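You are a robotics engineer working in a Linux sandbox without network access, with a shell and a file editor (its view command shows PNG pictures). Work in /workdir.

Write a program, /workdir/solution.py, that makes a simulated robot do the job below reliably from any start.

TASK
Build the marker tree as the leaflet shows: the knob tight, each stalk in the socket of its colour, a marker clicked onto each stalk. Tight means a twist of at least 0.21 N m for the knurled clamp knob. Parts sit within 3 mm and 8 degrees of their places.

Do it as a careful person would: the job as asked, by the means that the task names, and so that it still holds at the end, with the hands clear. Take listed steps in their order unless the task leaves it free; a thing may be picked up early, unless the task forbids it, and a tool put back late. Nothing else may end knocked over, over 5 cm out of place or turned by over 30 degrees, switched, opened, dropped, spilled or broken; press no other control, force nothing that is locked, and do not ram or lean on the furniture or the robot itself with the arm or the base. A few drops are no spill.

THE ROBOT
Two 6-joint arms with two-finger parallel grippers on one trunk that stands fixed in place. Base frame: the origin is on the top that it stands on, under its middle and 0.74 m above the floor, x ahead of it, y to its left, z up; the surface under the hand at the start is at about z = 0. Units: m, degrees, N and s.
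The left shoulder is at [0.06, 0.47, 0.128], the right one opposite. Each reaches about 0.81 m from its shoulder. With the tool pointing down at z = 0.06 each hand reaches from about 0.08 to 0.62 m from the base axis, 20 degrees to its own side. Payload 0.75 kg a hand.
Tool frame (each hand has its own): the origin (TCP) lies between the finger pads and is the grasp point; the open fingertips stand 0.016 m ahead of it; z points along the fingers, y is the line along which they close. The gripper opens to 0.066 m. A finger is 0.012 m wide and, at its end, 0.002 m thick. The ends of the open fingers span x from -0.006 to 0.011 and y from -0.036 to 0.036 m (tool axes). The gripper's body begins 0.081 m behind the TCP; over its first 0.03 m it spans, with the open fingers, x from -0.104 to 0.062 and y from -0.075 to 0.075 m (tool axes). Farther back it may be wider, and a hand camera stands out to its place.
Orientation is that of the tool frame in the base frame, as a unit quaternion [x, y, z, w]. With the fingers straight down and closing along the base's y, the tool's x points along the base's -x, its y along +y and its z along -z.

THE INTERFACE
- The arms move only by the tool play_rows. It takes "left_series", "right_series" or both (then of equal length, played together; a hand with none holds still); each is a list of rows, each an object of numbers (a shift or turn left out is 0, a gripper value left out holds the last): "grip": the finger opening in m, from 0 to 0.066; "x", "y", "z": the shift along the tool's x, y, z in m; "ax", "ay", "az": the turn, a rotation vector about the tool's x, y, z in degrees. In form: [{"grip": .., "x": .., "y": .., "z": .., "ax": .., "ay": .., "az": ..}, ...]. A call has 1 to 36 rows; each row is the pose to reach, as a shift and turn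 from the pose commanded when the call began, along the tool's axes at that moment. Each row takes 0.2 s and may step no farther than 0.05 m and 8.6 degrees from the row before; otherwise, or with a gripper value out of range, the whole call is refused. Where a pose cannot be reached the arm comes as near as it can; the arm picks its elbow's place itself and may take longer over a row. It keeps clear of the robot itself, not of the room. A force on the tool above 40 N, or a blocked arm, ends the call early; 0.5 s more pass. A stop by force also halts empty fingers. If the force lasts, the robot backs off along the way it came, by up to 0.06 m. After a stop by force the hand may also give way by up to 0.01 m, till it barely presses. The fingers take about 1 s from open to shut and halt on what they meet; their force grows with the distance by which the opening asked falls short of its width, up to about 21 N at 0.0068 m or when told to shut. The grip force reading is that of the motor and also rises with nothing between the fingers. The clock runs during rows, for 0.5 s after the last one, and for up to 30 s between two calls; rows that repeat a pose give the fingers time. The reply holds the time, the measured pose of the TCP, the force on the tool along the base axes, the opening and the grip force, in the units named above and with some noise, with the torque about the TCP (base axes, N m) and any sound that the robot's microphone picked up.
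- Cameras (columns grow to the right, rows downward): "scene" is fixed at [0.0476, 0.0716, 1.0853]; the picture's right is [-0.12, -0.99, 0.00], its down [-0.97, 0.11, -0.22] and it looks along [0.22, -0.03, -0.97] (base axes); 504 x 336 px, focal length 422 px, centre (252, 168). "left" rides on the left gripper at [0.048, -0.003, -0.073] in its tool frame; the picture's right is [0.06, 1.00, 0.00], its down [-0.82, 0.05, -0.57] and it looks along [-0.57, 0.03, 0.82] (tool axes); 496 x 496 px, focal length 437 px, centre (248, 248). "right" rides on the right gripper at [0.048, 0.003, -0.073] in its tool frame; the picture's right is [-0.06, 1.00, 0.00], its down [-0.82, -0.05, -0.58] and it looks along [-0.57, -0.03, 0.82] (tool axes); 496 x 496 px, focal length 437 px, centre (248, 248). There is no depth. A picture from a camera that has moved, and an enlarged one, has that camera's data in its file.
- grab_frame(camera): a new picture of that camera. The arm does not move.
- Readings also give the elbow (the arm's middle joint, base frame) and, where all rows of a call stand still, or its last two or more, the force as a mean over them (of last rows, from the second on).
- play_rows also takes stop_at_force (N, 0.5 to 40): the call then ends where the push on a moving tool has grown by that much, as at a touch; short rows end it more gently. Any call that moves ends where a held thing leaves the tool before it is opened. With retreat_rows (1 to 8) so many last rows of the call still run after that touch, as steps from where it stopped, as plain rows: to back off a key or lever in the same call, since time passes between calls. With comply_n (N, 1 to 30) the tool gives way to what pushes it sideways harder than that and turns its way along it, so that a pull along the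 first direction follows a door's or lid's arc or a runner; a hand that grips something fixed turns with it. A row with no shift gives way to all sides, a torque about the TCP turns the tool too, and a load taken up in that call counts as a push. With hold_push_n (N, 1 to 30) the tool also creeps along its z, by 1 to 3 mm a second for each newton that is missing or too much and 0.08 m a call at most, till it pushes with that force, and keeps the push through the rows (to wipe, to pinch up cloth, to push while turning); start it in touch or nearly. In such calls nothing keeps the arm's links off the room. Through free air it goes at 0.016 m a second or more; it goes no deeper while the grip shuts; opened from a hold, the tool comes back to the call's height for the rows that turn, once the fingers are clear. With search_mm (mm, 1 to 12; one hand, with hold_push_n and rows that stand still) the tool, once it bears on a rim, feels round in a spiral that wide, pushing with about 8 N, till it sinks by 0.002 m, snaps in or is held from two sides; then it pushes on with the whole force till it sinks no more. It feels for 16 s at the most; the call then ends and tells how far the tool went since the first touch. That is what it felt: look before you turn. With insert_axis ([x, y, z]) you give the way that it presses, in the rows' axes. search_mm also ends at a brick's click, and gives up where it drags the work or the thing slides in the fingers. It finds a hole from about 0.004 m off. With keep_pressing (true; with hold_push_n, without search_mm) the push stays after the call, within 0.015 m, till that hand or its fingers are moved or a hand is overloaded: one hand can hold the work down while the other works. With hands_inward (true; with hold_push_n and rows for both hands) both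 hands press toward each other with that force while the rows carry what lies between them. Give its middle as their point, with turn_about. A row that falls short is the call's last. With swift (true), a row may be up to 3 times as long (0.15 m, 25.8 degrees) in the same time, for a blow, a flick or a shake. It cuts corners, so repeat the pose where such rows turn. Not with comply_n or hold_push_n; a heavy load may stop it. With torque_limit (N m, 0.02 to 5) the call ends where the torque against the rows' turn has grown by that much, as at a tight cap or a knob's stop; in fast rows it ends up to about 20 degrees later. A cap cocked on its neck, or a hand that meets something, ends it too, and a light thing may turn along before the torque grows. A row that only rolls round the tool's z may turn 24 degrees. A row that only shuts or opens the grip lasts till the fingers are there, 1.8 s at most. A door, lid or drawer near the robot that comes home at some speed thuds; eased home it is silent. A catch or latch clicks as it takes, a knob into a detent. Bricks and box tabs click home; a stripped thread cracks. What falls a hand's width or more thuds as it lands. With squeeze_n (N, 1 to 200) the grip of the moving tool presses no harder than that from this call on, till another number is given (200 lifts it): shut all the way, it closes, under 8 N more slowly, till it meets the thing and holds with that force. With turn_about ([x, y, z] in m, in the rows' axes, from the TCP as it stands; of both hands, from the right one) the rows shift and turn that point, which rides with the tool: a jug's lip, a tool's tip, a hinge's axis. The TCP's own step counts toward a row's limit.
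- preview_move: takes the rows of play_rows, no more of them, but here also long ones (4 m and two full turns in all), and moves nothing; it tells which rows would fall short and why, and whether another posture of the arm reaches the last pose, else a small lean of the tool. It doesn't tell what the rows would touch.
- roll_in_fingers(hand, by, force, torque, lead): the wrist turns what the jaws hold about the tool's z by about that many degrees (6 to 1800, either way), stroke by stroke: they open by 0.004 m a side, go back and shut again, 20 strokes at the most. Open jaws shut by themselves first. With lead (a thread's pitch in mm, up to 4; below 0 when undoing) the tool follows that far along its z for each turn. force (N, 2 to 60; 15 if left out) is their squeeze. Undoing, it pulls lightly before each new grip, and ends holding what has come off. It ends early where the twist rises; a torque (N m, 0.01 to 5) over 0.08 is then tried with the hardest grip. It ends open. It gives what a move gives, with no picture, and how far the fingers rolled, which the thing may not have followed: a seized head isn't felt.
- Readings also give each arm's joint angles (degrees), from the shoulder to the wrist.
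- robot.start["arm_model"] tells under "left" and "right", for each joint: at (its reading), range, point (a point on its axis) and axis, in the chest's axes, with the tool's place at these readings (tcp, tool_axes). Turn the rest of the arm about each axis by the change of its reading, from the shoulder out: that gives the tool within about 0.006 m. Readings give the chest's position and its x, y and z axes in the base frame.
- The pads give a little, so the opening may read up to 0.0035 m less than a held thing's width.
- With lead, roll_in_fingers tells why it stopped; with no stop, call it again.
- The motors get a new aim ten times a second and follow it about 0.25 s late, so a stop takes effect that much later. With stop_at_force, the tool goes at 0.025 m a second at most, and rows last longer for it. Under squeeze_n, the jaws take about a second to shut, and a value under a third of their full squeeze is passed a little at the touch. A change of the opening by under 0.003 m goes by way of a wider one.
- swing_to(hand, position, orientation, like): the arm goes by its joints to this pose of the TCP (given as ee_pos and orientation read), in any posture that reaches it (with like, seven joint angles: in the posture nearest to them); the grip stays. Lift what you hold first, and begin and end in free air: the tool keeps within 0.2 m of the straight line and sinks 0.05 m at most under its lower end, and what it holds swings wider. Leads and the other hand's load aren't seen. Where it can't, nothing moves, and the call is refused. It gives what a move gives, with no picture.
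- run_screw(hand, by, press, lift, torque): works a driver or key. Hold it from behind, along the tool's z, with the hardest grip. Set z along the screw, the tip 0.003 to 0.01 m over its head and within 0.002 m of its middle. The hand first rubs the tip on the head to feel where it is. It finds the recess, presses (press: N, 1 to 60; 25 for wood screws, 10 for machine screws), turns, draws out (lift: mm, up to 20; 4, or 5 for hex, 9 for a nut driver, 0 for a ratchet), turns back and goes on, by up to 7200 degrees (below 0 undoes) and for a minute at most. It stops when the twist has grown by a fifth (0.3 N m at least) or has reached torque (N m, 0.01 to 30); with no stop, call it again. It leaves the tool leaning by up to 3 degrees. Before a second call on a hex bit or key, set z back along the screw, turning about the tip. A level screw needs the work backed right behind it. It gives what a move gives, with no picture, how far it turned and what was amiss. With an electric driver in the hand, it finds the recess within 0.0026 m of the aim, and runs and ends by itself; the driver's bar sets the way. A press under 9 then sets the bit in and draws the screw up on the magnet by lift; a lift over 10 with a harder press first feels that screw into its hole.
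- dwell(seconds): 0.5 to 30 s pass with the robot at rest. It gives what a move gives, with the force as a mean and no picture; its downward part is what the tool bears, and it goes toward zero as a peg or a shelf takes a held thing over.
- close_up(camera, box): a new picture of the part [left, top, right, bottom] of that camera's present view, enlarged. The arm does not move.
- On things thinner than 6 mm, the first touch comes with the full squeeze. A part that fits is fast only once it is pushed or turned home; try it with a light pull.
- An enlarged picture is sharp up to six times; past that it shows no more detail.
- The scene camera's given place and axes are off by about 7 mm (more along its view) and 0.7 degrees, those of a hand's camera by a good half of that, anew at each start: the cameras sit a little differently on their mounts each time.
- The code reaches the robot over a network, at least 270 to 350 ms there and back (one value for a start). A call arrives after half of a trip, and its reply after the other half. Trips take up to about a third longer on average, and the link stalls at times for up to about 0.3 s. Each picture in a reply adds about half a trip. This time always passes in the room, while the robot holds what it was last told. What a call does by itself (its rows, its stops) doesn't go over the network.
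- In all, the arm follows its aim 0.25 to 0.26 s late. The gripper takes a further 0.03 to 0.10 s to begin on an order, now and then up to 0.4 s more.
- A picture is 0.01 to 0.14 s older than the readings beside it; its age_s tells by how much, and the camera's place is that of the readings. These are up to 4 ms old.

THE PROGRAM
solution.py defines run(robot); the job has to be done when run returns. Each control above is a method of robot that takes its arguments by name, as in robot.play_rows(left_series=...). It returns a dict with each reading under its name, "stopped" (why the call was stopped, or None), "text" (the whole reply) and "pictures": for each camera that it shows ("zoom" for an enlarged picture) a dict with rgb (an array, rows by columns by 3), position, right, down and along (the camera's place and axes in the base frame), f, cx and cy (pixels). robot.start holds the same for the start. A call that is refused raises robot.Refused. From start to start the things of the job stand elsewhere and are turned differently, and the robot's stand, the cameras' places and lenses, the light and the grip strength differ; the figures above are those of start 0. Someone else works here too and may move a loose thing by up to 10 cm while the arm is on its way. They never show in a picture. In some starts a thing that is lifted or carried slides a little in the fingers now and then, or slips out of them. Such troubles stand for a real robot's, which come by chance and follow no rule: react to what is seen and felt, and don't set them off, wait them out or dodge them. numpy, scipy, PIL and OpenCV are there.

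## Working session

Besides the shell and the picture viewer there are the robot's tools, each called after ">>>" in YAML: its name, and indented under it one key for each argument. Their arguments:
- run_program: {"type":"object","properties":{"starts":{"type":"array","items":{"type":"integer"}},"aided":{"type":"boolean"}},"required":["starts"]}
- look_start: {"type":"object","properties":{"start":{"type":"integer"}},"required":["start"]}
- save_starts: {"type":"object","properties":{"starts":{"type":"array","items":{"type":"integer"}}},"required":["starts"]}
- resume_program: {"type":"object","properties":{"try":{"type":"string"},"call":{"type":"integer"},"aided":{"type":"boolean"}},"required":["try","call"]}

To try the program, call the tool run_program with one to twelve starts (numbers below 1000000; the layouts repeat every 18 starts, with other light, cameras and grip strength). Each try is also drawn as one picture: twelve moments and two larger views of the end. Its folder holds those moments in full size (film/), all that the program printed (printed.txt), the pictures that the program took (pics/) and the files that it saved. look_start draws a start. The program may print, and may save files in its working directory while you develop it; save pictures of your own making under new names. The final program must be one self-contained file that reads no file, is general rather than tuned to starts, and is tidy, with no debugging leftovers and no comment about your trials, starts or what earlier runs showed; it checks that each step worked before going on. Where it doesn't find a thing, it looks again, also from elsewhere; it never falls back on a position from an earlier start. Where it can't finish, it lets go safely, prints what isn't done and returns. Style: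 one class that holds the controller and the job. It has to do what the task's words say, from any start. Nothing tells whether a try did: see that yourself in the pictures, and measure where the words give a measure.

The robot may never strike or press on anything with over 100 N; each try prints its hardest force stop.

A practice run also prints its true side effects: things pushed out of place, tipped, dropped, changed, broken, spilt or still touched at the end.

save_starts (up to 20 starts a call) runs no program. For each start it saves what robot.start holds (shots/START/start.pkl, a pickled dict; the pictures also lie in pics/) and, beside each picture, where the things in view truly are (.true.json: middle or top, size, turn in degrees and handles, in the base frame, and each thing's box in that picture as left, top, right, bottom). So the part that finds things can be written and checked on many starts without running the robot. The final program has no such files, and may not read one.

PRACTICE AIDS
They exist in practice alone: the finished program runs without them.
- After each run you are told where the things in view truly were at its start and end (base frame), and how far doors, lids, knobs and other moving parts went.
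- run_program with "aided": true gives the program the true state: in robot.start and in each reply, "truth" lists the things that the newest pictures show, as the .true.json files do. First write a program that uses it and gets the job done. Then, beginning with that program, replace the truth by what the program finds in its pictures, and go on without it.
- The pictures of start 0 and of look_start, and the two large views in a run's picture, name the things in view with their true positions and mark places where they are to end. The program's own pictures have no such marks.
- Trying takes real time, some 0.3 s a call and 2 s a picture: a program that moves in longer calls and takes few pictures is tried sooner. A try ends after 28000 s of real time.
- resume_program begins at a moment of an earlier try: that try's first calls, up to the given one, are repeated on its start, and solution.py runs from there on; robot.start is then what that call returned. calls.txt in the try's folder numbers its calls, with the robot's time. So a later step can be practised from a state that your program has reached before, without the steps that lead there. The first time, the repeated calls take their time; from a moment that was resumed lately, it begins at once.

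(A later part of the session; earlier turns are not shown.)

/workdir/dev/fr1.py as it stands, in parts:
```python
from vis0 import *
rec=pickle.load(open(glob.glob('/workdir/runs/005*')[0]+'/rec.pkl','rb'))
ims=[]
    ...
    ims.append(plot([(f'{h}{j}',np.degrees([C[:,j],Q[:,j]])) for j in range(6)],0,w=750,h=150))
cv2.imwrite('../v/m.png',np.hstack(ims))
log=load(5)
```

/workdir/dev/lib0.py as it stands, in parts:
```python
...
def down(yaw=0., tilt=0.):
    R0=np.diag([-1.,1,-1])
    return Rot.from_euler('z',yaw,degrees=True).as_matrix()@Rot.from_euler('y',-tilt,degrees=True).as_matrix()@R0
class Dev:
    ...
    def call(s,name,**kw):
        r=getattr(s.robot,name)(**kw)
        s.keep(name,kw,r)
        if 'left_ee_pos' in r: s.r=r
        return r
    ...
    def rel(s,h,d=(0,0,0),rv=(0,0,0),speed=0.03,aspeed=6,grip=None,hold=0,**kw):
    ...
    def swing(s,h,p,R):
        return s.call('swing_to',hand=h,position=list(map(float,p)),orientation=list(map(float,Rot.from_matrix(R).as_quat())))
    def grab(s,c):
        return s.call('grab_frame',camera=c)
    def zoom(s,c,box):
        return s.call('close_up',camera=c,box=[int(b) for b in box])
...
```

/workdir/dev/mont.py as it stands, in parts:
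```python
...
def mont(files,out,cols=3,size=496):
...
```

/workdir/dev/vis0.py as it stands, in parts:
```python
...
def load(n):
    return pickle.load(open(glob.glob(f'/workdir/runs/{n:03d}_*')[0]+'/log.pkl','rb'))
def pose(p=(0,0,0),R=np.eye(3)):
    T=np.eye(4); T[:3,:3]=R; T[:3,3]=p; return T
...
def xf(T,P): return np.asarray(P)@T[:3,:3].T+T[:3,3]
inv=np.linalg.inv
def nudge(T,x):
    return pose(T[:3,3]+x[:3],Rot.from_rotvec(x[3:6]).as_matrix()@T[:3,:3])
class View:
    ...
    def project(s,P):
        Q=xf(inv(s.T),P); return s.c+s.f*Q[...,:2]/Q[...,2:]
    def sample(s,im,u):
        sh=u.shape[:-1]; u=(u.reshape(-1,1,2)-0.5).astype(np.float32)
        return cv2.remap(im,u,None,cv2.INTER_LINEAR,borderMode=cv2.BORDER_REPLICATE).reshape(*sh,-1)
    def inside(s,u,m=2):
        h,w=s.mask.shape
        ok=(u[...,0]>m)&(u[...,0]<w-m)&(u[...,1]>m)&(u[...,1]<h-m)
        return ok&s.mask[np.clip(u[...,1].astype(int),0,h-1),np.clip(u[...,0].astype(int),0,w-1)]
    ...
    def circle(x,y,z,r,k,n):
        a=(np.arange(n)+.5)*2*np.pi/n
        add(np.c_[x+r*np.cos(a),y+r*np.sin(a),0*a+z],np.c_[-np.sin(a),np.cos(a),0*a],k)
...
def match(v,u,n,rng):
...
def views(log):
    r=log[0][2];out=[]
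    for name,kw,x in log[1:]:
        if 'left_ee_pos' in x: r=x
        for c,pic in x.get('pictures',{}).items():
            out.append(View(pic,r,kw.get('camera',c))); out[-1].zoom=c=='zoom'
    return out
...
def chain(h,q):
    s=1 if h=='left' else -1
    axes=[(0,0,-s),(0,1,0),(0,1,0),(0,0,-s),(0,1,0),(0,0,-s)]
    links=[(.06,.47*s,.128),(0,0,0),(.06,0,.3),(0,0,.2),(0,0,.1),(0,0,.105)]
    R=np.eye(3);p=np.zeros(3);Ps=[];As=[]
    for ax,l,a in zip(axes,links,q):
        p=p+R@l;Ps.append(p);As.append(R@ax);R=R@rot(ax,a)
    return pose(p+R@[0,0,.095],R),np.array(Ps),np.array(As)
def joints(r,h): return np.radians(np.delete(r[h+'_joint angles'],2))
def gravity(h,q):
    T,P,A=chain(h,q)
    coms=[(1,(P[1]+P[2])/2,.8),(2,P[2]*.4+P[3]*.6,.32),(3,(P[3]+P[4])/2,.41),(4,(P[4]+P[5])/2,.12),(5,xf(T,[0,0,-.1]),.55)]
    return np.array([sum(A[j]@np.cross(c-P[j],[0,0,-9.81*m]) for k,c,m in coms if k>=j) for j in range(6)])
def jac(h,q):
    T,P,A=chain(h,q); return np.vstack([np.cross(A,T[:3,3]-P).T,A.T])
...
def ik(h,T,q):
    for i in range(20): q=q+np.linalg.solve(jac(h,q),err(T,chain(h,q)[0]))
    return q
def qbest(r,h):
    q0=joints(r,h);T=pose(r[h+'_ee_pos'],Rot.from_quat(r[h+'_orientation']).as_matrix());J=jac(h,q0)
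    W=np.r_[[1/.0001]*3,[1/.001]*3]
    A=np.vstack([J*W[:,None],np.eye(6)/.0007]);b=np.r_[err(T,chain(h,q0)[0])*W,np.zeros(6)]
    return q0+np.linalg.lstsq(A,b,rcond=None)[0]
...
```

View /workdir/v/m.png

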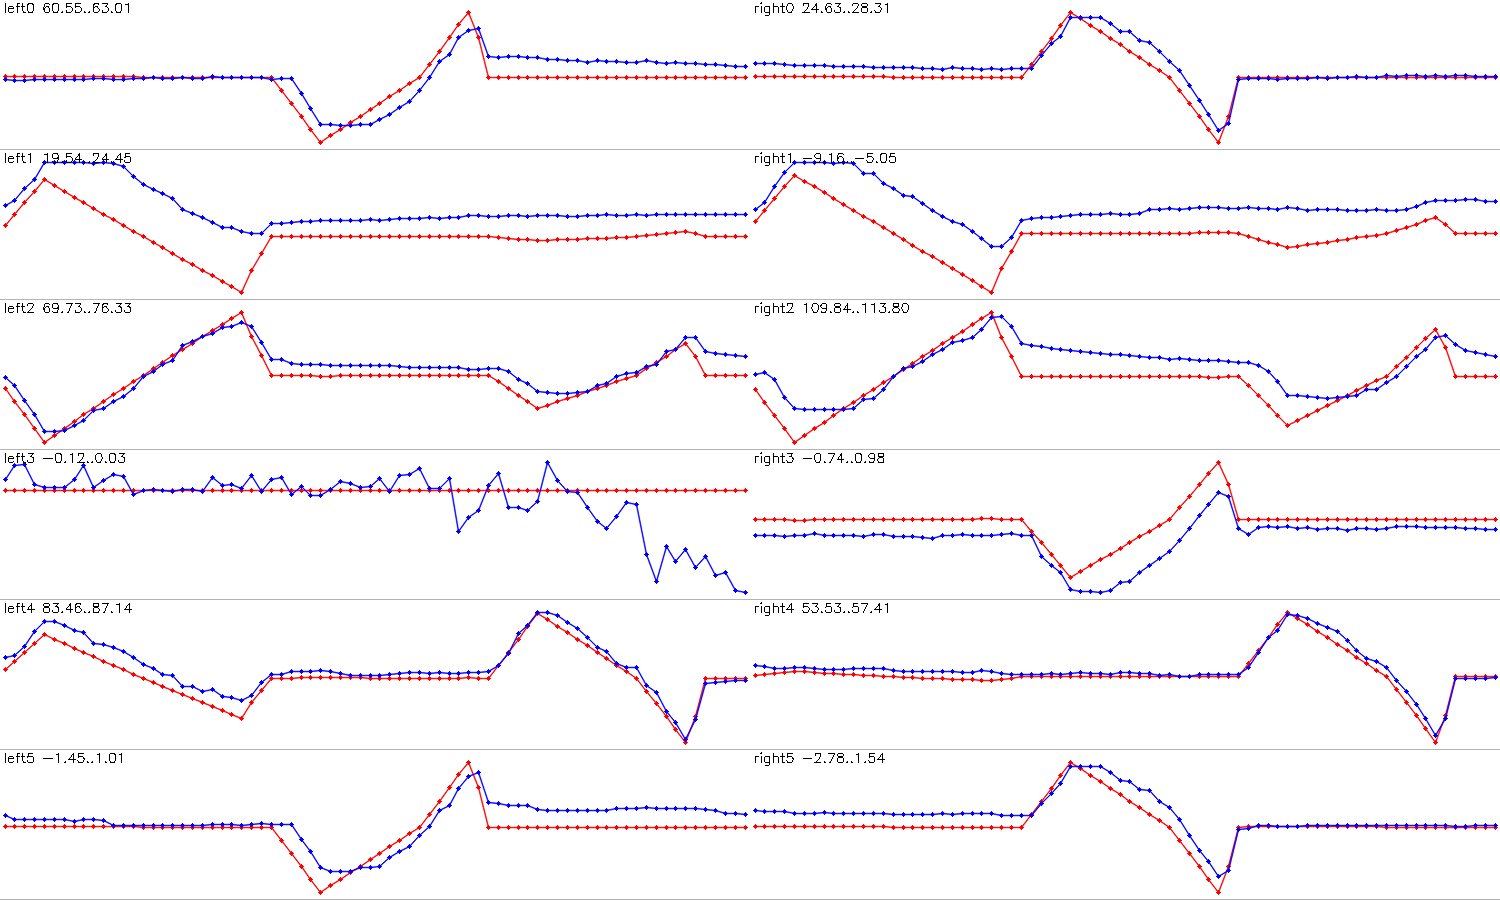

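```bash
cd /workdir/dev; cat > f0.py <<'EOF'
from vis0 import *
L=load(3);V=views(L)
def crop(v,x0,y0,w,k): 
    im=cv2.resize((np.clip(v.rgb[y0:y0+w,x0:x0+w]/140.,0,1)**.8*255).astype(np.uint8),None,fx=k,fy=k,interpolation=cv2.INTER_CUBIC)
    for a in range(0,w,20):
        cv2.putText(im,str(x0+a),(a*k,10),0,.35,(255,0,0)); cv2.putText(im,str(y0+a),(0,a*k+8),0,.35,(0,0,255)); im[0:4,a*k]=255; im[a*k,0:4]=255
    return im
cv2.imwrite('../v/m.png',np.hstack([crop(V[4],150,110,240,3),crop(V[0],0,110,240,3)])[...,::-1])
rec=pickle.load(open(glob.glob('/workdir/runs/005*')[0]+'/rec.pkl','rb'))
for h in ('left','right'):
    Q=np.array([qbest(r,h) for c,r in rec]);C=np.array([ik(h,c[h],q) for (c,r),q in zip(rec,Q)])
    print(np.degrees(np.diff(Q[33:48,0])).round(2),np.degrees(np.diff(C[33:48,0])).round(2)[3])
    A=np.vstack([np.c_[np.linalg.pinv(jac(h,q)[:3].T)*(q-c),np.eye(3)] for q,c in zip(Q,C)]);b=np.concatenate([r[h+'_force'] for c,r in rec])
    x=np.linalg.lstsq(A,b,rcond=None)[0];print(x,np.std(A@x-b),np.std(b))
    A=np.vstack([np.c_[(np.linalg.inv(jac(h,q).T)*(q-c))[:3],np.eye(3)] for q,c in zip(Q,C)])
    x=np.linalg.lstsq(A,b,rcond=None)[0];print(x,np.std(A@x-b))
EOF
python3 f0.py
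```

```text
[-0.01 -0.    0.01  0.    0.09  0.09  0.14  0.1   0.21  0.26  0.29  0.13  0.34  0.12] 0.12
[ 49.8003  96.2259 436.2757  16.414  325.9874   0.       2.8489  -5.402    4.0718] 1.5390706747480314 3.7289368445666105
[  53.8508   79.1931  103.3552  175.028  -125.9389  -14.6242   -0.4575    0.6537    3.7542] 1.3002858784994347
[-0.01 -0.   -0.18 -0.21 -0.02 -0.24 -0.07 -0.25 -0.29 -0.26 -0.4  -0.44 -0.38 -0.45] -0.18
[ 63.045   62.8082 263.7565  33.1272 157.6487   0.       1.6571   0.7594   2.7152] 1.077427229004162 2.7261312001454145
[ 14.0101 103.6793  96.0062 -29.905    6.4893  21.0159  -2.8007  -1.5522   2.6755] 0.7631203787858303
```

View /workdir/v/m.png

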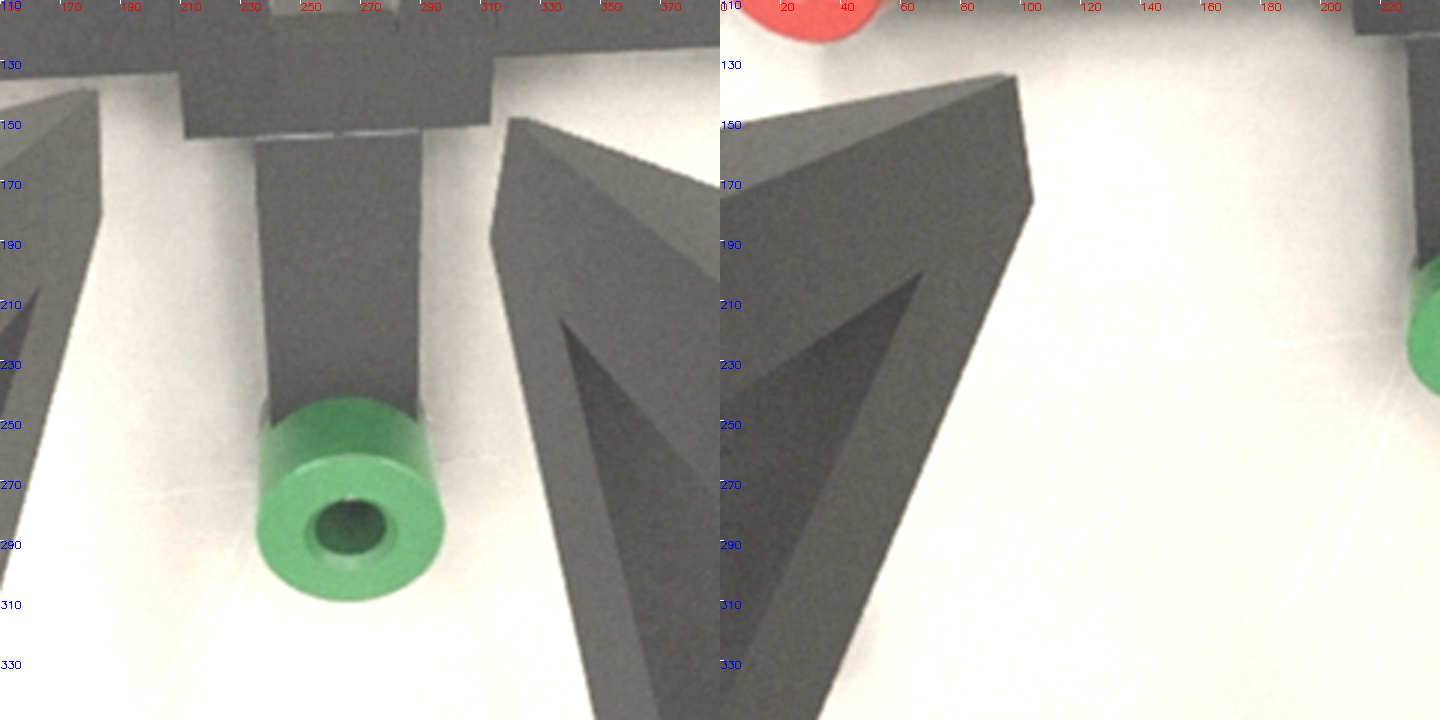

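```bash
cd /workdir/dev; cat > f1.py <<'EOF'
from vis0 import *
from mont import mont
def mount(h):
    s=1 if h=='left' else -1
    return pose([.048,-.003*s,-.073],Rot.from_euler('ZXZ',[-90-3.45*s,35.08,180],degrees=True).as_matrix())
L=load(3);V=views(L)
v=V[0];v.T=mount('left')
def ray(v,u): return v.T[:3,:3]@np.r_[(np.array(u)-v.c)/v.f,1]
def tri(obs):
    A=[];b=[]
    for u,y in obs:
        d=ray(v,u);d/=np.linalg.norm(d);M=np.eye(3)-np.outer(d,d);A.append(M);b.append(M@(v.T[:3,3]-[0,y,0]))
    return np.linalg.lstsq(np.vstack(A),np.concatenate(b),rcond=None)[0]*1000
print(tri([((99,135),-.033),((182.5,140),-.015)]),tri([((104.5,177),-.033),((184,181.5),-.015)]),tri([((401,155),.033),((319.5,149),.015)]),tri([((389.5,194),.033),((313,189.5),.015)]))
items=[(V[0],'left',.0661,0),(V[4],'left',.030,0)]
for s in range(18):
    r=pickle.load(open(f'../shots/{s}/start.pkl','rb'))
    for h in ('left','right'): items.append((View(r['pictures'][h]),h,.066,len(items)-1))
def model(g,w):
    g=g/1000;A,B,P1,P0,P3=g.reshape(5,3);P=[];D=[]
    for s in (-1,1):
        f=lambda p:np.array([p[0],s*(w/2+p[1]),p[2]])
        for a,b,m in ((A,B,8),(P1,P0,10),(B,P3,16)):
            t=np.linspace(.12,.88,m)[:,None];P.append(f(a)+(f(b)-f(a))*t);D.append(np.tile(f(b)-f(a),(m,1)))
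    return np.vstack(P),np.vstack(D)
def at(u,axis,val):
    d=ray(v,u);return (v.T[:3,3]+d*(val-v.T[axis,3])/d[axis])*1000
A=at((99,135),1,-.033);B=at((104.5,177),1,-.033);P3=at((33,349),1,-.033);P1=at((93,134.5),1,-.0345);P0=at((0,151),2,0.0)
print(A,B,P1,P0,P3)
g=np.array([[p[0],-p[1]-33,p[2]] for p in (A,B,P1,P0,P3)]).ravel();g0=g.copy()
X=np.zeros((37,6))
def un(v,P,D):
    u=v.project(P);t=v.project(P+D*1e-3)-u;t/=np.linalg.norm(t,axis=1)[:,None];return u,np.c_[t[:,1],-t[:,0]]
for v,h,w,k in items:
    best=(-1,)
    for dx in np.arange(-9,9.1,1):
        for dy in np.arange(-9,9.1,1):
          for dz in (-4,-2,0,2,4):
            x=np.r_[mount(h)[:3,:3]@[dx,dy,dz]/1000,0,0,0];v.T=nudge(mount(h),x);u,n=un(v,*model(g,w))
            if not hasattr(v,'bx'): v.bx=cv2.GaussianBlur(v.gx[...,0],(0,0),2.5);v.by=cv2.GaussianBlur(v.gy[...,0],(0,0),2.5)
            sc=np.minimum(abs(v.sample(v.bx,u)[:,0]*n[:,0]+v.sample(v.by,u)[:,0]*n[:,1]),4)[v.inside(u)].sum()
            if sc>best[0]: best=(sc,x)
    X[k]=best[1]
for rng in (6,5,4,3,2,2):
    C=[]
    for v,h,w,k in items:
        v.T=nudge(mount(h),X[k]);u,n=un(v,*model(g,w));q,f,wt=match(v,u,n,rng);C.append((q,n,f))
    def res(p):
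        out=[]
        for (v,h,w,k),(q,n,f) in zip(items,C):
            v.T=nudge(mount(h),p[15+6*k:21+6*k]);out.append(((v.project(model(p[:15],w)[0])-q)*n).sum(1)*f/.3)
        Y=p[15:].reshape(-1,6)
        return np.r_[np.concatenate(out),(p[:15]-g0)/3,(Y[:,:3]/.0025).ravel(),(Y[:,3:]/.005).ravel()]
    s=least_squares(res,np.r_[g,X.ravel()],loss='soft_l1',x_scale=np.r_[[1]*15,[.001]*222],max_nfev=4);g=s.x[:15];X=s.x[15:].reshape(-1,6)
print(g.reshape(5,3),np.median(abs(s.fun))*.3)
print(np.c_[X[:,:3]*1000,np.degrees(X[:,3:])].round(1)[[0,27,28,1,2,3,4,5,6,7,8]]);print(X.mean(0)*1000,X.std(0)*1000)
EOF
time python3 f1.py
```

```text
[11.8093 -0.1043 18.3511] [ 2.2779  0.1024 17.4495] [11.9332 -0.2733 16.9711] [ 1.7986 -0.1017 17.7592]
[ 11.9531 -33.      18.0421] [  2.1394 -33.      17.7685] [ 11.7287 -34.5     18.6973] [ 15.0919 -44.9094   0.    ] [ -5.3632 -33.     -26.8257]
[[ 11.9647  -0.1554  17.7268]
 [  2.252   -0.0651  17.6875]
 [ 11.8341   1.4746  18.7051]
 [ 15.1944  11.8371  -0.0327]
 [ -6.0925   0.4047 -26.6988]] 0.20741473423236897
[[-0.   0.2  1.4  0.  -0.  -0. ]
 [ 0.3  0.1 -0.   0.   0.  -0. ]
 [ 6.3  3.3 -0.4 -0.   0.   0. ]
 [ 2.6 -2.3  1.5  0.   0.  -0. ]
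 [ 6.9 -2.1 -0.3  0.  -0.   0. ]
 [ 1.1  4.   5.  -0.  -0.   0. ]
 [ 6.6 -2.3 -0.4 -0.   0.  -0. ]
 [ 3.6 -1.5  0.2  0.   0.   0. ]
 [ 5.4 -1.   6.   0.  -0.  -0. ]
 [-1.8  1.4  4.5 -0.   0.  -0. ]
 [ 2.   4.6  6.6 -0.  -0.   0. ]]
[ 3.8875  0.0296  2.4553  0.0003  0.0005 -0.0049] [2.9134 2.232  2.9618 0.037  0.0306 0.0338]
real	0m42.468s
user	0m43.278s
sys	0m0.924s
```

```bash
cd /workdir; python3 - <<'EOF'
import pickle
for s in range(0,18,3):
    r=pickle.load(open(f'shots/{s}/start.pkl','rb'));print(r['arm_model']['left']['point'][1],r['arm_model']['right']['point'][1],r['chest position'],r['chest axes'][0])
EOF
cat > dev/e4.py <<'EOF'
def job(d):
    d.swing('left',[0.28,0.12,0.22],down(0))
    d.swing('right',[0.28,-0.16,0.26],down(90,50))
    d.call('dwell',seconds=1); d.grab('right')
    d.rel('left',rv=(0,0,-90),hold=3); d.grab('right')
    d.rel('left',grip=0.015,hold=3); d.grab('right')
    d.swing('left',[0.15,0.6,0.25],down(60))
    d.swing('right',[0.15,-0.6,0.25],down(-60))
    d.grab('scene'); d.zoom('scene',[130,0,350,146])
    d.swing('left',[0.3,0.1,0.25],down(-20,10)); d.grab('left')
EOF
cat dev/lib0.py dev/e4.py > solution.py
```

```text
[0.06, 0.47, 0.0] [0.06, -0.47, 0.0] [0.0001, 0.0001, 0.1278] [1.0, 0.0004, 0.0]
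[0.06, 0.47, 0.0] [0.06, -0.47, 0.0] [0.0, -0.0001, 0.1279] [1.0, 0.0004, 0.0]
[0.06, 0.47, 0.0] [0.06, -0.47, 0.0] [0.0001, -0.0, 0.128] [1.0, 0.0, 0.0]
[0.06, 0.47, 0.0] [0.06, -0.47, 0.0] [-0.0001, -0.0002, 0.1279] [1.0, 0.0004, 0.0]
[0.06, 0.47, 0.0] [0.06, -0.47, 0.0] [-0.0, -0.0, 0.1279] [1.0, 0.0, 0.0]
[0.06, 0.47, 0.0] [0.06, -0.47, 0.0] [0.0002, 0.0001, 0.1281] [1.0, 0.0, 0.0]
```

>>> run_program:
  starts: [13]

```text
start 13: the program ran to its end; ended at 25 s after 14 calls; force stops 0; side effects: none; picture: runs/006_start13/film.png
truly, at the start (base frame, m): marker foot middle [0.199, 0.024, 0.038], turned 9.0 degrees; marker cross middle [0.248, 0.407, 0.011], turned -105.0 degrees; thick washer middle [0.329, 0.25, 0.005], turned 51.0 degrees; marker stalk middle [0.185, -0.224, 0.04], turned -91.0 degrees; marker stalk middle [0.185, -0.12, 0.07], turned -91.0 degrees; marker stalk middle [0.184, -0.276, 0.06], turned -91.0 degrees; marker stalk middle [0.185, -0.172, 0.05], turned -91.0 degrees; knurled clamp knob middle [0.309, 0.027, 0.008], turned 166.0 degrees; reflecting marker middle [0.302, -0.159, 0.016], turned -165.0 degrees; reflecting marker middle [0.4, -0.174, 0.016], turned 39.0 degrees; reflecting marker middle [0.22, -0.377, 0.016], turned -174.0 degrees; reflecting marker middle [0.353, -0.173, 0.016], turned -92.0 degrees; marker rack middle [0.152, -0.198, 0.01], turned -91.0 degrees; pencil middle [0.595, 0.525, 0.004], turned -78.0 degrees; tape measure middle [0.575, -0.425, 0.033], turned -70.0 degrees
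truly, at the end (base frame, m): marker foot middle [0.199, 0.024, 0.038], turned 9.0 degrees; marker cross middle [0.248, 0.407, 0.011], turned -105.0 degrees; thick washer middle [0.329, 0.25, 0.005], turned 51.0 degrees; marker stalk middle [0.185, -0.224, 0.04], turned -91.0 degrees; marker stalk middle [0.185, -0.12, 0.07], turned -91.0 degrees; marker stalk middle [0.184, -0.276, 0.06], turned -91.0 degrees; marker stalk middle [0.185, -0.172, 0.05], turned -91.0 degrees; knurled clamp knob middle [0.309, 0.027, 0.008], turned 166.0 degrees; reflecting marker middle [0.302, -0.159, 0.016], turned -165.0 degrees; reflecting marker middle [0.4, -0.174, 0.016], turned 39.0 degrees; reflecting marker middle [0.22, -0.377, 0.016], turned -174.0 degrees; reflecting marker middle [0.353, -0.173, 0.016], turned -92.0 degrees; leaflet middle [0.541, 0.022, 0.133], turned -92.0 degrees; marker rack middle [0.152, -0.198, 0.01], turned -91.0 degrees; front plate middle [0.285, -0.91, 0.019], turned -90.0 degrees; plate rest middle [0.285, -0.91, 0.007], turned -90.0 degrees
```

```bash
cd /workdir/dev; cat > h0.py <<'EOF'
from vis0 import *
from mont import mont
V=views(load(6))
x=np.r_[np.radians([0.58,1.,-5.91,-2.91,1.67,-4.98]),.0065,.0021,-.0081,.008,-.003,0,np.radians([0.,-0.05,1.67,-0.9,-0.7,0.])]
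xl=np.radians([-0.13,0.8,-0.94,-1.,1.85,-0.07])
ims=[]
for v in V[:3]:
    h='right';q=joints(v.r,h);T=chain(h,q)[0];v.T=chain(h,q+x[:6]+x[12:]*gravity(h,q))[0]@nudge(inv(T)@v.T0,x[6:12])
    L=chain('left',joints(v.r,'left')+xl)[0]
    im=cv2.resize((np.clip(v.rgb/200.,0,1)**.7*255).astype(np.uint8),None,fx=1.5,fy=1.5).copy()
    for a in range(-120,121,20):
        for z in range(-200,21,20):
            P=[a,0,z] if v is V[0] else [0,a,z]
            u=v.project(xf(L,np.array(P)/1000))*1.5
            cv2.circle(im,(int(u[0]),int(u[1])),2,(255,0,0) if a and z else (0,255,0),-1)
            if z==20 and a%40==0: cv2.putText(im,str(a),(int(u[0])-10,int(u[1])-5),0,.4,(0,0,255))
    ims.append(im[100:700,80:680])
mont(ims+[v.rgb for v in V[3:]],'../v/m.png',3,520)
EOF
python3 h0.py
```

```text
(no output)
```

View /workdir/v/m.png

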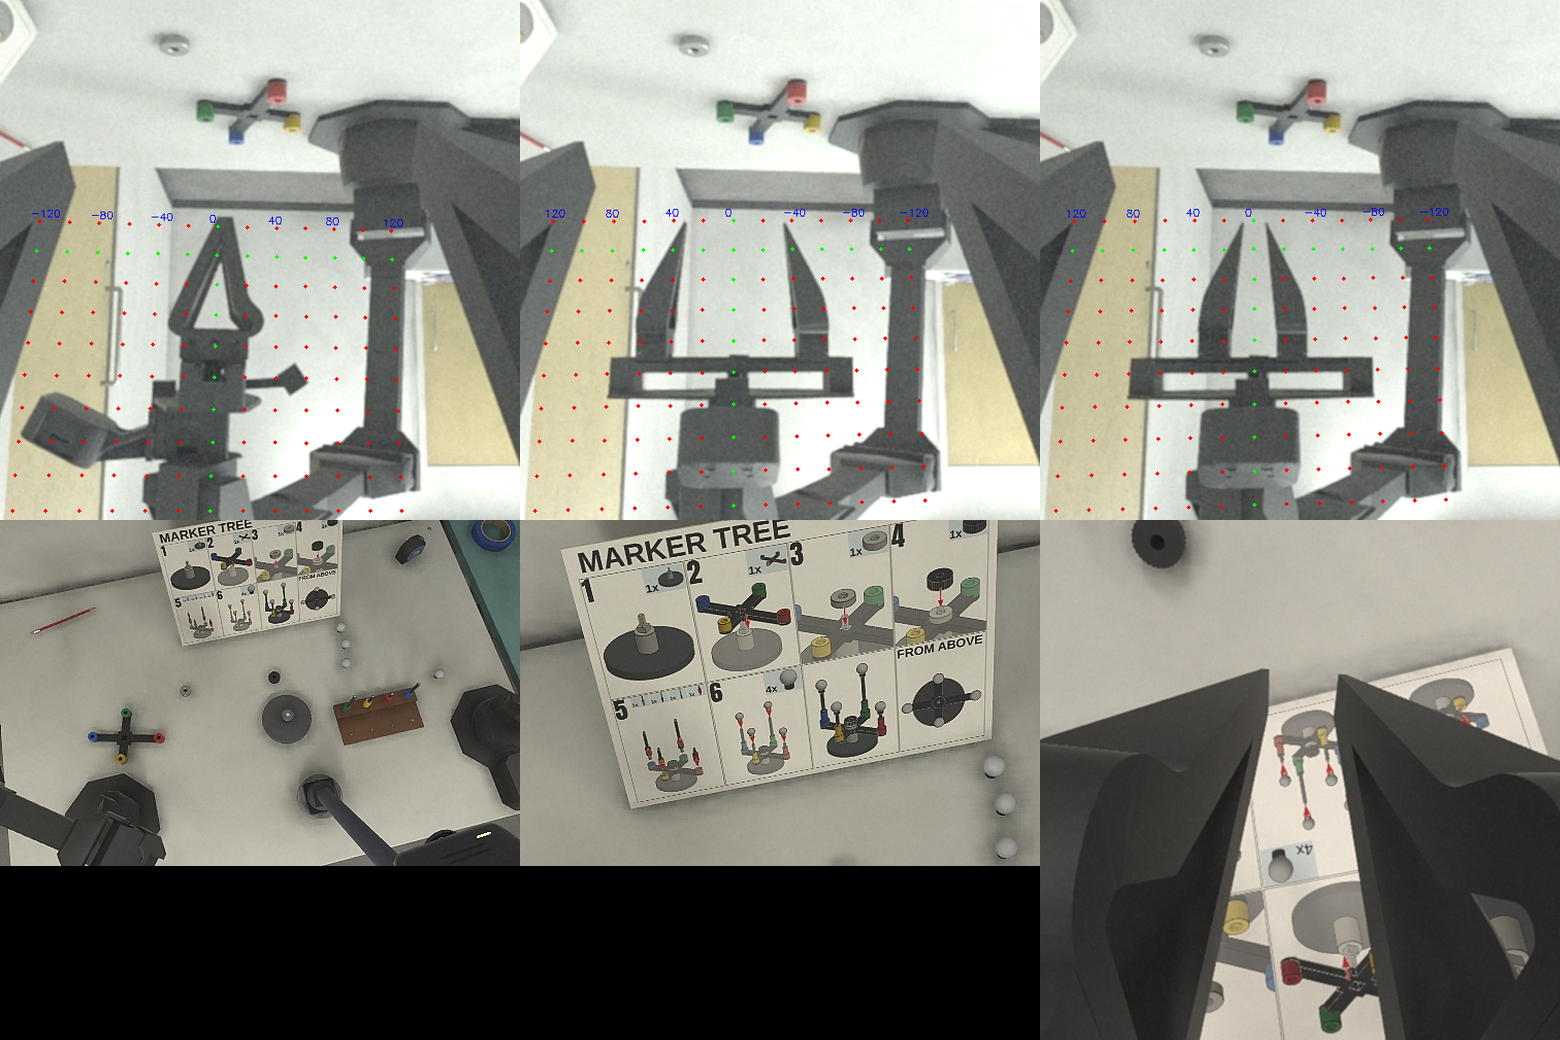

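```bash
cd /workdir/dev; cat > c0.py <<'EOF'
from vis0 import *
import json
def white(rgb):
    im=rgb.reshape(-1,3).astype(float);l=im.mean(1);m=(l>np.percentile(l,60))&(l<np.percentile(l,90));return np.median(im[m],0)
for s in range(18):
    r=pickle.load(open(f'../shots/{s}/start.pkl','rb'));o=[]
    for c in ('scene','right'):
        rgb=r['pictures'][c]['rgb'];w=white(rgb);im=rgb/w
        T=json.load(open(f'../shots/{s}/pics/000_{c}.true.json'))['things']
        hsv=cv2.cvtColor(im.astype(np.float32),cv2.COLOR_RGB2HSV);o.append(f'|{c[0]} {w.astype(int)}')
        for t in T:
            x0,y0,x1,y1=t['box'];b=hsv[y0:y1,x0:x1].reshape(-1,3)
            if (t['name']=='marker cross' and c=='scene') or (t['name']=='marker rack' and c=='right'):
                for n,h in zip('rygb',(0,48,135,220)):
                    m=b[(abs((b[:,0]-h+180)%360-180)<(12 if h<60 else 30))&(b[:,1]>.35)&(b[:,2]>.2)]
                    if len(m)>3: m=m[m[:,1]*m[:,2]>=np.percentile(m[:,1]*m[:,2],60)];a=np.median(m,0);o.append('%s%d,%.2f,%.2f'%(n,*a))
            if t['name']=='marker rack' and c=='scene': o.append('K%d,%.2f,%.2f'%tuple(np.median(b[b[:,1]>.35],0)))
            if t['name'] in('marker foot','knurled clamp knob') and c=='scene': o.append('%s%.2f'%(t['name'][-4],np.percentile(b[:,2],35)))
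    print(s,*o)
L=load(4);print([white(v.rgb).astype(int)[1] for v in views(L)])
EOF
python3 c0.py
```

```text
Traceback (most recent call last):
  File "/workdir/dev/c0.py", line 12, in <module>
    x0,y0,x1,y1=t['box'];b=hsv[y0:y1,x0:x1].reshape(-1,3)
                ~^^^^^^^
KeyError: 'box'
```

```bash
cd /workdir/dev; sed -i "s/        for t in T:/        for t in [t for t in T if 'box' in t]:/" c0.py; python3 c0.py 2>&1 | cut -c1-250
```

```text
0 |s [147 146 139] f0.45 r1,0.56,0.78 y46,0.60,1.04 g136,0.41,0.62 b222,0.58,0.77 k0.29 K20,0.37,0.55 |r [166 165 159] r0,0.62,0.78 y46,0.72,1.00 g134,0.46,0.64 b222,0.61,0.76
1 |s [150 147 138] f0.41 r2,0.55,0.69 y45,0.52,0.85 g136,0.39,0.57 b222,0.51,0.72 k0.29 K21,0.37,0.56 |r [150 151 145]
2 |s [180 177 163] f0.47 r1,0.57,0.77 y46,0.60,1.07 g136,0.41,0.66 b221,0.58,0.81 k0.28 K21,0.38,0.54 |r [169 160 144]
3 |s [115 120 118] f0.46 r0,0.55,0.77 y46,0.60,1.03 g134,0.40,0.59 b222,0.54,0.73 k0.30 K20,0.37,0.57 |r [117 119 119]
4 |s [162 151 140] f0.41 r1,0.53,0.65 y42,0.44,0.67 g137,0.39,0.66 b222,0.52,0.76 k0.25 K21,0.40,0.45 |r [129 127 122]
5 |s [124 121 112] f0.43 r2,0.60,0.77 y47,0.60,1.04 g136,0.38,0.62 b223,0.57,0.79 k0.27 K22,0.40,0.52 |r [147 148 142]
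6 |s [131 121 113] f0.34 r2,0.59,0.73 y46,0.56,1.07 g137,0.43,0.66 b221,0.57,0.83 k0.30 K21,0.37,0.56 |r [145 138 125]
7 |s [145 145 140] f0.44 r1,0.57,0.67 g131,0.47,0.48 k0.23 K21,0.41,0.50 |r [128 129 126]
8 |s [141 140 132] f0.45 r1,0.57,0.79 y45,0.59,1.06 g133,0.38,0.62 b222,0.59,0.77 k0.29 K21,0.38,0.55 |r [138 136 131] r1,0.62,0.73 y46,0.70,0.94 g134,0.45,0.59 b222,0.60,0.72
9 |s [226 224 217] f0.45 r357,0.47,0.58 y47,0.61,1.06 g137,0.39,0.56 b221,0.58,0.82 k0.27 K26,0.45,0.51 |r [179 171 160]
10 |s [138 139 137] f0.47 r0,0.54,0.75 y45,0.62,1.07 g134,0.39,0.57 b222,0.56,0.79 k0.30 K20,0.37,0.55 |r [129 128 124] r1,0.60,0.76 y46,0.68,0.95 g133,0.43,0.61 b222,0.60,0.78
11 |s [145 134 119] f0.45 r1,0.57,0.83 y47,0.60,1.07 b221,0.61,0.84 k0.30 K20,0.38,0.52 |r [166 157 139]
12 |s [129 133 131] f0.46 r1,0.53,0.62 y46,0.57,0.93 g135,0.38,0.65 b222,0.55,0.82 k0.34 K21,0.37,0.51 |r [127 129 124]
13 |s [171 169 154] f0.44 r1,0.57,0.80 y46,0.56,0.92 g135,0.39,0.56 b221,0.56,0.79 k0.27 K20,0.38,0.51 |r [139 145 137]
14 |s [157 160 157] f0.45 r1,0.55,0.69 y46,0.62,1.02 g134,0.42,0.61 b221,0.57,0.77 k0.29 K21,0.36,0.55 |r [146 153 150] r1,0.59,0.77 y46,0.68,0.92 g134,0.43,0.57 b222,0.60,0.79
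15 |s [189 171 163] f0.45 r1,0.56,0.73 y47,0.60,0.94 g133,0.41,0.58 b221,0.56,0.73 k0.30 K21,0.37,0.56 |r [159 160 169]
16 |s [137 139 128] f0.42 r358,0.59,0.71 y46,0.56,1.01 g136,0.41,0.57 b222,0.55,0.79 k0.29 K20,0.37,0.51 |r [138 131 118]
17 |s [155 152 141] f0.44 r0,0.58,0.76 y45,0.60,1.06 g136,0.39,0.63 b222,0.56,0.82 k0.28 K24,0.42,0.53 |r [158 157 145] r1,0.59,0.75 y46,0.70,0.92 g135,0.45,0.55 b222,0.58,0.77
[np.int64(154), np.int64(162), np.int64(176), np.int64(178), np.int64(183), np.int64(184), np.int64(172), np.int64(171), np.int64(176), np.int64(168), np.int64(138), np.int64(163), np.int64(159), np.int64(147), np.int64(174), np.int64(180), np.int64(
```

```bash
cd /workdir; cat > dev/e5.py <<'EOF'
def job(d):
    d.swing('left',[0.23,0.57,0.26],down(30))
    d.swing('right',[0.23,-0.57,0.26],down(-30))
    d.grab('scene')
    for j in range(3):
        for i in range(3): d.zoom('scene',[i*168,j*112,i*168+168,j*112+112])
EOF
cat dev/lib0.py dev/e5.py > solution.py
```

```text
(no output)
```

>>> run_program:
  starts: [5,7,9,12,16,3]
  aided: true

```text
start 5: the program ran to its end; ended at 9 s after 12 calls; force stops 0; side effects: none; picture: runs/007_start5/film.png
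truly, at the start (base frame, m): marker foot middle [0.34, -0.057, 0.038], turned -80.0 degrees; marker cross middle [0.111, 0.291, 0.011], turned -150.0 degrees; thick washer middle [0.336, 0.105, 0.005], turned -112.0 degrees; marker stalk middle [0.262, -0.336, 0.04], turned -86.0 degrees; marker stalk middle [0.254, -0.232, 0.07], turned -86.0 degrees; marker stalk middle [0.266, -0.388, 0.06], turned -86.0 degrees; marker stalk middle [0.258, -0.284, 0.05], turned -86.0 degrees; knurled clamp knob middle [0.09, -0.03, 0.008], turned 37.0 degrees; reflecting marker middle [0.388, -0.16, 0.016], turned 76.0 degrees; reflecting marker middle [0.217, -0.038, 0.016], turned -167.0 degrees; reflecting marker middle [0.011, -0.214, 0.016], turned 163.0 degrees; reflecting marker middle [0.407, -0.368, 0.016], turned -72.0 degrees; marker rack middle [0.228, -0.313, 0.01], turned -86.0 degrees; pencil middle [0.595, 0.425, 0.004], turned -78.0 degrees; tape measure middle [0.575, -0.525, 0.033], turned -70.0 degrees; leaflet middle [0.542, -0.038, 0.133], turned -85.0 degrees
truly, at the end (base frame, m): marker foot middle [0.34, -0.057, 0.038], turned -80.0 degrees; marker cross middle [0.111, 0.291, 0.011], turned -150.0 degrees; marker stalk middle [0.262, -0.336, 0.04], turned -86.0 degrees; marker stalk middle [0.254, -0.232, 0.07], turned -86.0 degrees; marker stalk middle [0.266, -0.388, 0.06], turned -86.0 degrees; marker stalk middle [0.258, -0.284, 0.05], turned -86.0 degrees; knurled clamp knob middle [0.09, -0.03, 0.008], turned 37.0 degrees; reflecting marker middle [0.388, -0.16, 0.016], turned 76.0 degrees; reflecting marker middle [0.217, -0.038, 0.016], turned -167.0 degrees; reflecting marker middle [0.011, -0.214, 0.016], turned 163.0 degrees; reflecting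 marker middle [0.407, -0.368, 0.016], turned -72.0 degrees; marker rack middle [0.228, -0.313, 0.01], turned -86.0 degrees; tape measure middle [0.575, -0.525, 0.033], turned -70.0 degrees

start 7: the program ran to its end; ended at 9 s after 12 calls; force stops 0; side effects: none; picture: runs/007_start7/film.png
truly, at the start (base frame, m): marker foot middle [0.196, 0.005, 0.038], turned -85.0 degrees; marker cross middle [0.173, 0.311, 0.011], turned -74.0 degrees; thick washer middle [0.363, 0.191, 0.005], turned -49.0 degrees; marker stalk middle [0.18, -0.216, 0.04], turned -88.0 degrees; marker stalk middle [0.176, -0.113, 0.07], turned -88.0 degrees; marker stalk middle [0.182, -0.268, 0.06], turned -88.0 degrees; marker stalk middle [0.178, -0.165, 0.05], turned -88.0 degrees; knurled clamp knob middle [0.311, -0.128, 0.008], turned 167.0 degrees; reflecting marker middle [0.089, -0.009, 0.016], turned -166.0 degrees; reflecting marker middle [0.334, -0.072, 0.016], turned -77.0 degrees; reflecting marker middle [0.361, -0.349, 0.016], turned 9.0 degrees; reflecting marker middle [0.004, -0.179, 0.011], turned -85.0 degrees; leaflet middle [0.509, 0.142, 0.133], turned -87.0 degrees; tape measure middle [0.525, -0.475, 0.033], turned -70.0 degrees; marker rack middle [0.146, -0.192, 0.01], turned -88.0 degrees
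truly, at the end (base frame, m): marker foot middle [0.196, 0.005, 0.038], turned -85.0 degrees; marker cross middle [0.173, 0.311, 0.011], turned -74.0 degrees; thick washer middle [0.363, 0.191, 0.005], turned -49.0 degrees; marker stalk middle [0.18, -0.216, 0.04], turned -88.0 degrees; marker stalk middle [0.176, -0.113, 0.07], turned -88.0 degrees; marker stalk middle [0.182, -0.268, 0.06], turned -88.0 degrees; marker stalk middle [0.178, -0.165, 0.05], turned -88.0 degrees; reflecting marker middle [0.089, -0.009, 0.016], turned -166.0 degrees; reflecting marker middle [0.334, -0.072, 0.016], turned -77.0 degrees; reflecting marker middle [0.361, -0.349, 0.016], turned 9.0 degrees; reflecting marker middle [0.004, -0.179, 0.011], turned -85.0 degrees; tape measure middle [0.525, -0.475, 0.033], turned -70.0 degrees; pencil middle [0.545, 0.475, 0.004], turned -78.0 degrees; masking tape middle [0.535, -0.73, 0.013], turned -90.0 degrees

start 9: the program ran to its end; ended at 10 s after 12 calls; force stops 0; side effects: none; picture: runs/007_start9/film.png
truly, at the start (base frame, m): marker foot middle [0.298, 0.161, 0.038], turned 106.0 degrees; marker cross middle [0.184, 0.333, 0.011], turned -2.0 degrees; thick washer middle [0.167, 0.163, 0.005], turned -87.0 degrees; marker stalk middle [0.227, -0.146, 0.04], turned -75.0 degrees; marker stalk middle [0.2, -0.046, 0.07], turned -75.0 degrees; marker stalk middle [0.24, -0.197, 0.06], turned -75.0 degrees; marker stalk middle [0.214, -0.096, 0.05], turned -75.0 degrees; knurled clamp knob middle [0.304, -0.17, 0.008], turned -78.0 degrees; reflecting marker middle [0.295, 0.057, 0.016], turned -88.0 degrees; reflecting marker middle [0.452, -0.243, 0.016], turned -42.0 degrees; reflecting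 marker middle [0.267, -0.275, 0.016], turned 66.0 degrees; reflecting marker middle [0.22, -0.269, 0.016], turned -90.0 degrees; marker rack middle [0.189, -0.129, 0.01], turned -75.0 degrees; leaflet middle [0.518, 0.072, 0.133], turned -91.0 degrees
truly, at the end (base frame, m): marker foot middle [0.298, 0.161, 0.038], turned 106.0 degrees; marker cross middle [0.184, 0.333, 0.011], turned -2.0 degrees; thick washer middle [0.167, 0.163, 0.005], turned -87.0 degrees; marker stalk middle [0.227, -0.146, 0.04], turned -75.0 degrees; marker stalk middle [0.2, -0.046, 0.07], turned -75.0 degrees; marker stalk middle [0.24, -0.197, 0.06], turned -75.0 degrees; marker stalk middle [0.214, -0.096, 0.05], turned -75.0 degrees; knurled clamp knob middle [0.304, -0.17, 0.008], turned -78.0 degrees; reflecting marker middle [0.295, 0.057, 0.016], turned -88.0 degrees; reflecting marker middle [0.452, -0.243, 0.016], turned -42.0 degrees; reflecting marker middle [0.267, -0.275, 0.016], turned 66.0 degrees; reflecting marker middle [0.22, -0.269, 0.016], turned -90.0 degrees; front plate middle [0.285, -0.91, 0.019], turned -90.0 degrees; plate rest middle [0.285, -0.91, 0.007], turned -90.0 degrees; tape measure middle [0.575, -0.425, 0.033], turned -70.0 degrees; masking tape middle [0.585, -0.68, 0.013], turned -90.0 degrees

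start 12: the program ran to its end; ended at 10 s after 12 calls; force stops 0; side effects: none; picture: runs/007_start12/film.png
truly, at the start (base frame, m): marker foot middle [0.269, 0.167, 0.038], turned -104.0 degrees; marker cross middle [0.258, 0.382, 0.011], turned 110.0 degrees; thick washer middle [0.388, 0.225, 0.005], turned -131.0 degrees; marker stalk middle [0.273, -0.206, 0.04], turned -90.0 degrees; marker stalk middle [0.273, -0.102, 0.07], turned -90.0 degrees; marker stalk middle [0.273, -0.258, 0.06], turned -90.0 degrees; marker stalk middle [0.273, -0.154, 0.05], turned -90.0 degrees; knurled clamp knob middle [0.105, -0.155, 0.008], turned -129.0 degrees; reflecting marker middle [0.341, -0.043, 0.016], turned 104.0 degrees; reflecting marker middle [0.333, -0.243, 0.016], turned -69.0 degrees; reflecting marker middle [0.31, 0.028, 0.016], turned 123.0 degrees; reflecting marker middle [0.338, -0.127, 0.016], turned 133.0 degrees; leaflet middle [0.535, 0.043, 0.133], turned -88.0 degrees; marker rack middle [0.24, -0.18, 0.01], turned -90.0 degrees; tape measure middle [0.575, -0.425, 0.033], turned -70.0 degrees
truly, at the end (base frame, m): marker foot middle [0.269, 0.167, 0.038], turned -104.0 degrees; marker cross middle [0.258, 0.382, 0.011], turned 110.0 degrees; thick washer middle [0.388, 0.225, 0.005], turned -131.0 degrees; marker stalk middle [0.273, -0.206, 0.04], turned -90.0 degrees; marker stalk middle [0.273, -0.102, 0.07], turned -90.0 degrees; marker stalk middle [0.273, -0.258, 0.06], turned -90.0 degrees; marker stalk middle [0.273, -0.154, 0.05], turned -90.0 degrees; knurled clamp knob middle [0.105, -0.155, 0.008], turned -129.0 degrees; reflecting marker middle [0.341, -0.043, 0.016], turned 104.0 degrees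; reflecting marker middle [0.333, -0.243, 0.016], turned -69.0 degrees; reflecting marker middle [0.31, 0.028, 0.016], turned 123.0 degrees; reflecting marker middle [0.338, -0.127, 0.016], turned 133.0 degrees; front plate middle [0.285, -0.91, 0.019], turned -90.0 degrees; plate rest middle [0.285, -0.91, 0.007], turned -90.0 degrees; tape measure middle [0.575, -0.425, 0.033], turned -70.0 degrees; pencil middle [0.595, 0.525, 0.004], turned -78.0 degrees

start 16: the program ran to its end; ended at 10 s after 12 calls; force stops 0; side effects: none; picture: runs/007_start16/film.png
truly, at the start (base frame, m): marker foot middle [0.304, 0.08, 0.038], turned 75.0 degrees; marker cross middle [0.203, 0.304, 0.011], turned 93.0 degrees; thick washer middle [0.387, -0.138, 0.005], turned -32.0 degrees; marker stalk middle [0.212, -0.196, 0.04], turned -90.0 degrees; marker stalk middle [0.212, -0.092, 0.07], turned -90.0 degrees; marker stalk middle [0.212, -0.248, 0.06], turned -90.0 degrees; marker stalk middle [0.212, -0.144, 0.05], turned -90.0 degrees; knurled clamp knob middle [0.289, -0.063, 0.008], turned 55.0 degrees; reflecting marker middle [0.142, 0.04, 0.016], turned 179.0 degrees; reflecting marker middle [0.375, -0.189, 0.016], turned 33.0 degrees; reflecting marker middle [0.072, 0.067, 0.016], turned 55.0 degrees; reflecting marker middle [0.143, -0.145, 0.022], turned -48.0 degrees; leaflet middle [0.53, 0.183, 0.133], turned -87.0 degrees; marker rack middle [0.18, -0.17, 0.01], turned -90.0 degrees
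truly, at the end (base frame, m): marker foot middle [0.304, 0.08, 0.038], turned 75.0 degrees; marker cross middle [0.203, 0.304, 0.011], turned 93.0 degrees; thick washer middle [0.387, -0.138, 0.005], turned -32.0 degrees; marker stalk middle [0.212, -0.196, 0.04], turned -90.0 degrees; marker stalk middle [0.212, -0.092, 0.07], turned -90.0 degrees; marker stalk middle [0.212, -0.248, 0.06], turned -90.0 degrees; marker stalk middle [0.212, -0.144, 0.05], turned -90.0 degrees; knurled clamp knob middle [0.289, -0.063, 0.008], turned 55.0 degrees; reflecting marker middle [0.142, 0.04, 0.016], turned 179.0 degrees; reflecting marker middle [0.375, -0.189, 0.016], turned 33.0 degrees; reflecting marker middle [0.072, 0.067, 0.016], turned 55.0 degrees; reflecting marker middle [0.143, -0.145, 0.022], turned -48.0 degrees; tape measure middle [0.575, -0.425, 0.033], turned -70.0 degrees; pencil middle [0.595, 0.525, 0.004], turned -78.0 degrees; masking tape middle [0.585, -0.68, 0.013], turned -90.0 degrees

start 3: the program ran to its end; ended at 10 s after 12 calls; force stops 0; side effects: none; picture: runs/007_start3/film.png
truly, at the start (base frame, m): marker foot middle [0.192, -0.022, 0.038], turned -141.0 degrees; marker cross middle [0.381, 0.212, 0.011], turned 177.0 degrees; thick washer middle [0.388, -0.215, 0.005], turned 114.0 degrees; marker stalk middle [0.21, -0.32, 0.04], turned -83.0 degrees; marker stalk middle [0.197, -0.217, 0.07], turned -83.0 degrees; marker stalk middle [0.217, -0.372, 0.06], turned -83.0 degrees; marker stalk middle [0.203, -0.269, 0.05], turned -83.0 degrees; knurled clamp knob middle [0.344, -0.024, 0.008], turned 82.0 degrees; reflecting marker middle [0.292, -0.184, 0.016], turned 146.0 degrees; reflecting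 marker middle [0.468, -0.337, 0.016], turned 40.0 degrees; reflecting marker middle [0.282, -0.329, 0.016], turned 139.0 degrees; reflecting marker middle [0.355, -0.315, 0.016], turned 118.0 degrees; pencil middle [0.645, 0.425, 0.004], turned -78.0 degrees; marker rack middle [0.174, -0.299, 0.01], turned -83.0 degrees
truly, at the end (base frame, m): marker foot middle [0.192, -0.022, 0.038], turned -141.0 degrees; marker cross middle [0.381, 0.212, 0.011], turned 177.0 degrees; thick washer middle [0.388, -0.215, 0.005], turned 114.0 degrees; marker stalk middle [0.21, -0.32, 0.04], turned -83.0 degrees; marker stalk middle [0.197, -0.217, 0.07], turned -83.0 degrees; marker stalk middle [0.217, -0.372, 0.06], turned -83.0 degrees; marker stalk middle [0.203, -0.269, 0.05], turned -83.0 degrees; knurled clamp knob middle [0.344, -0.024, 0.008], turned 82.0 degrees; reflecting marker middle [0.292, -0.184, 0.016], turned 146.0 degrees; reflecting marker middle [0.468, -0.337, 0.016], turned 40.0 degrees; reflecting marker middle [0.282, -0.329, 0.016], turned 139.0 degrees; reflecting marker middle [0.355, -0.315, 0.016], turned 118.0 degrees; marker rack middle [0.174, -0.299, 0.01], turned -83.0 degrees
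```

```bash
cd /workdir/dev; ls ../runs; cat > s0.py <<'EOF'
from vis0 import *
ims=[]
for n in (7,8):
    V=views(load(n));print(V[0].f,V[0].c,[(v.f,v.c) for v in V[1:5]])
    ims.append(np.vstack([np.hstack([v.rgb for v in V[1+3*j:4+3*j]]) for j in range(3)]))
cv2.imwrite('../v/m.png',np.vstack([ims[0][100:800],ims[1][200:900]])[...,::-1])
EOF
python3 s0.py
```

```text
002_start13
003_start13
004_start13
005_start13
006_start13
007_start12
007_start16
007_start3
007_start5
007_start7
007_start9
309.7 [252. 168.] [(929.0, array([756., 504.])), (929.0, array([252., 504.])), (929.0, array([-252.,  504.])), (929.0, array([756., 168.]))]Traceback (most recent call last):
  File "/workdir/dev/s0.py", line 4, in <module>
    V=views(load(n));print(V[0].f,V[0].c,[(v.f,v.c) for v in V[1:5]])
            ~~~~^^^
  File "/workdir/dev/vis0.py", line 7, in load
    return pickle.load(open(glob.glob(f'/workdir/runs/{n:03d}_*')[0]+'/log.pkl','rb'))
                            ~~~~~~~~~~~~~~~~~~~~~~~~~~~~~~~~~~~~~^^^
IndexError: list index out of range
```

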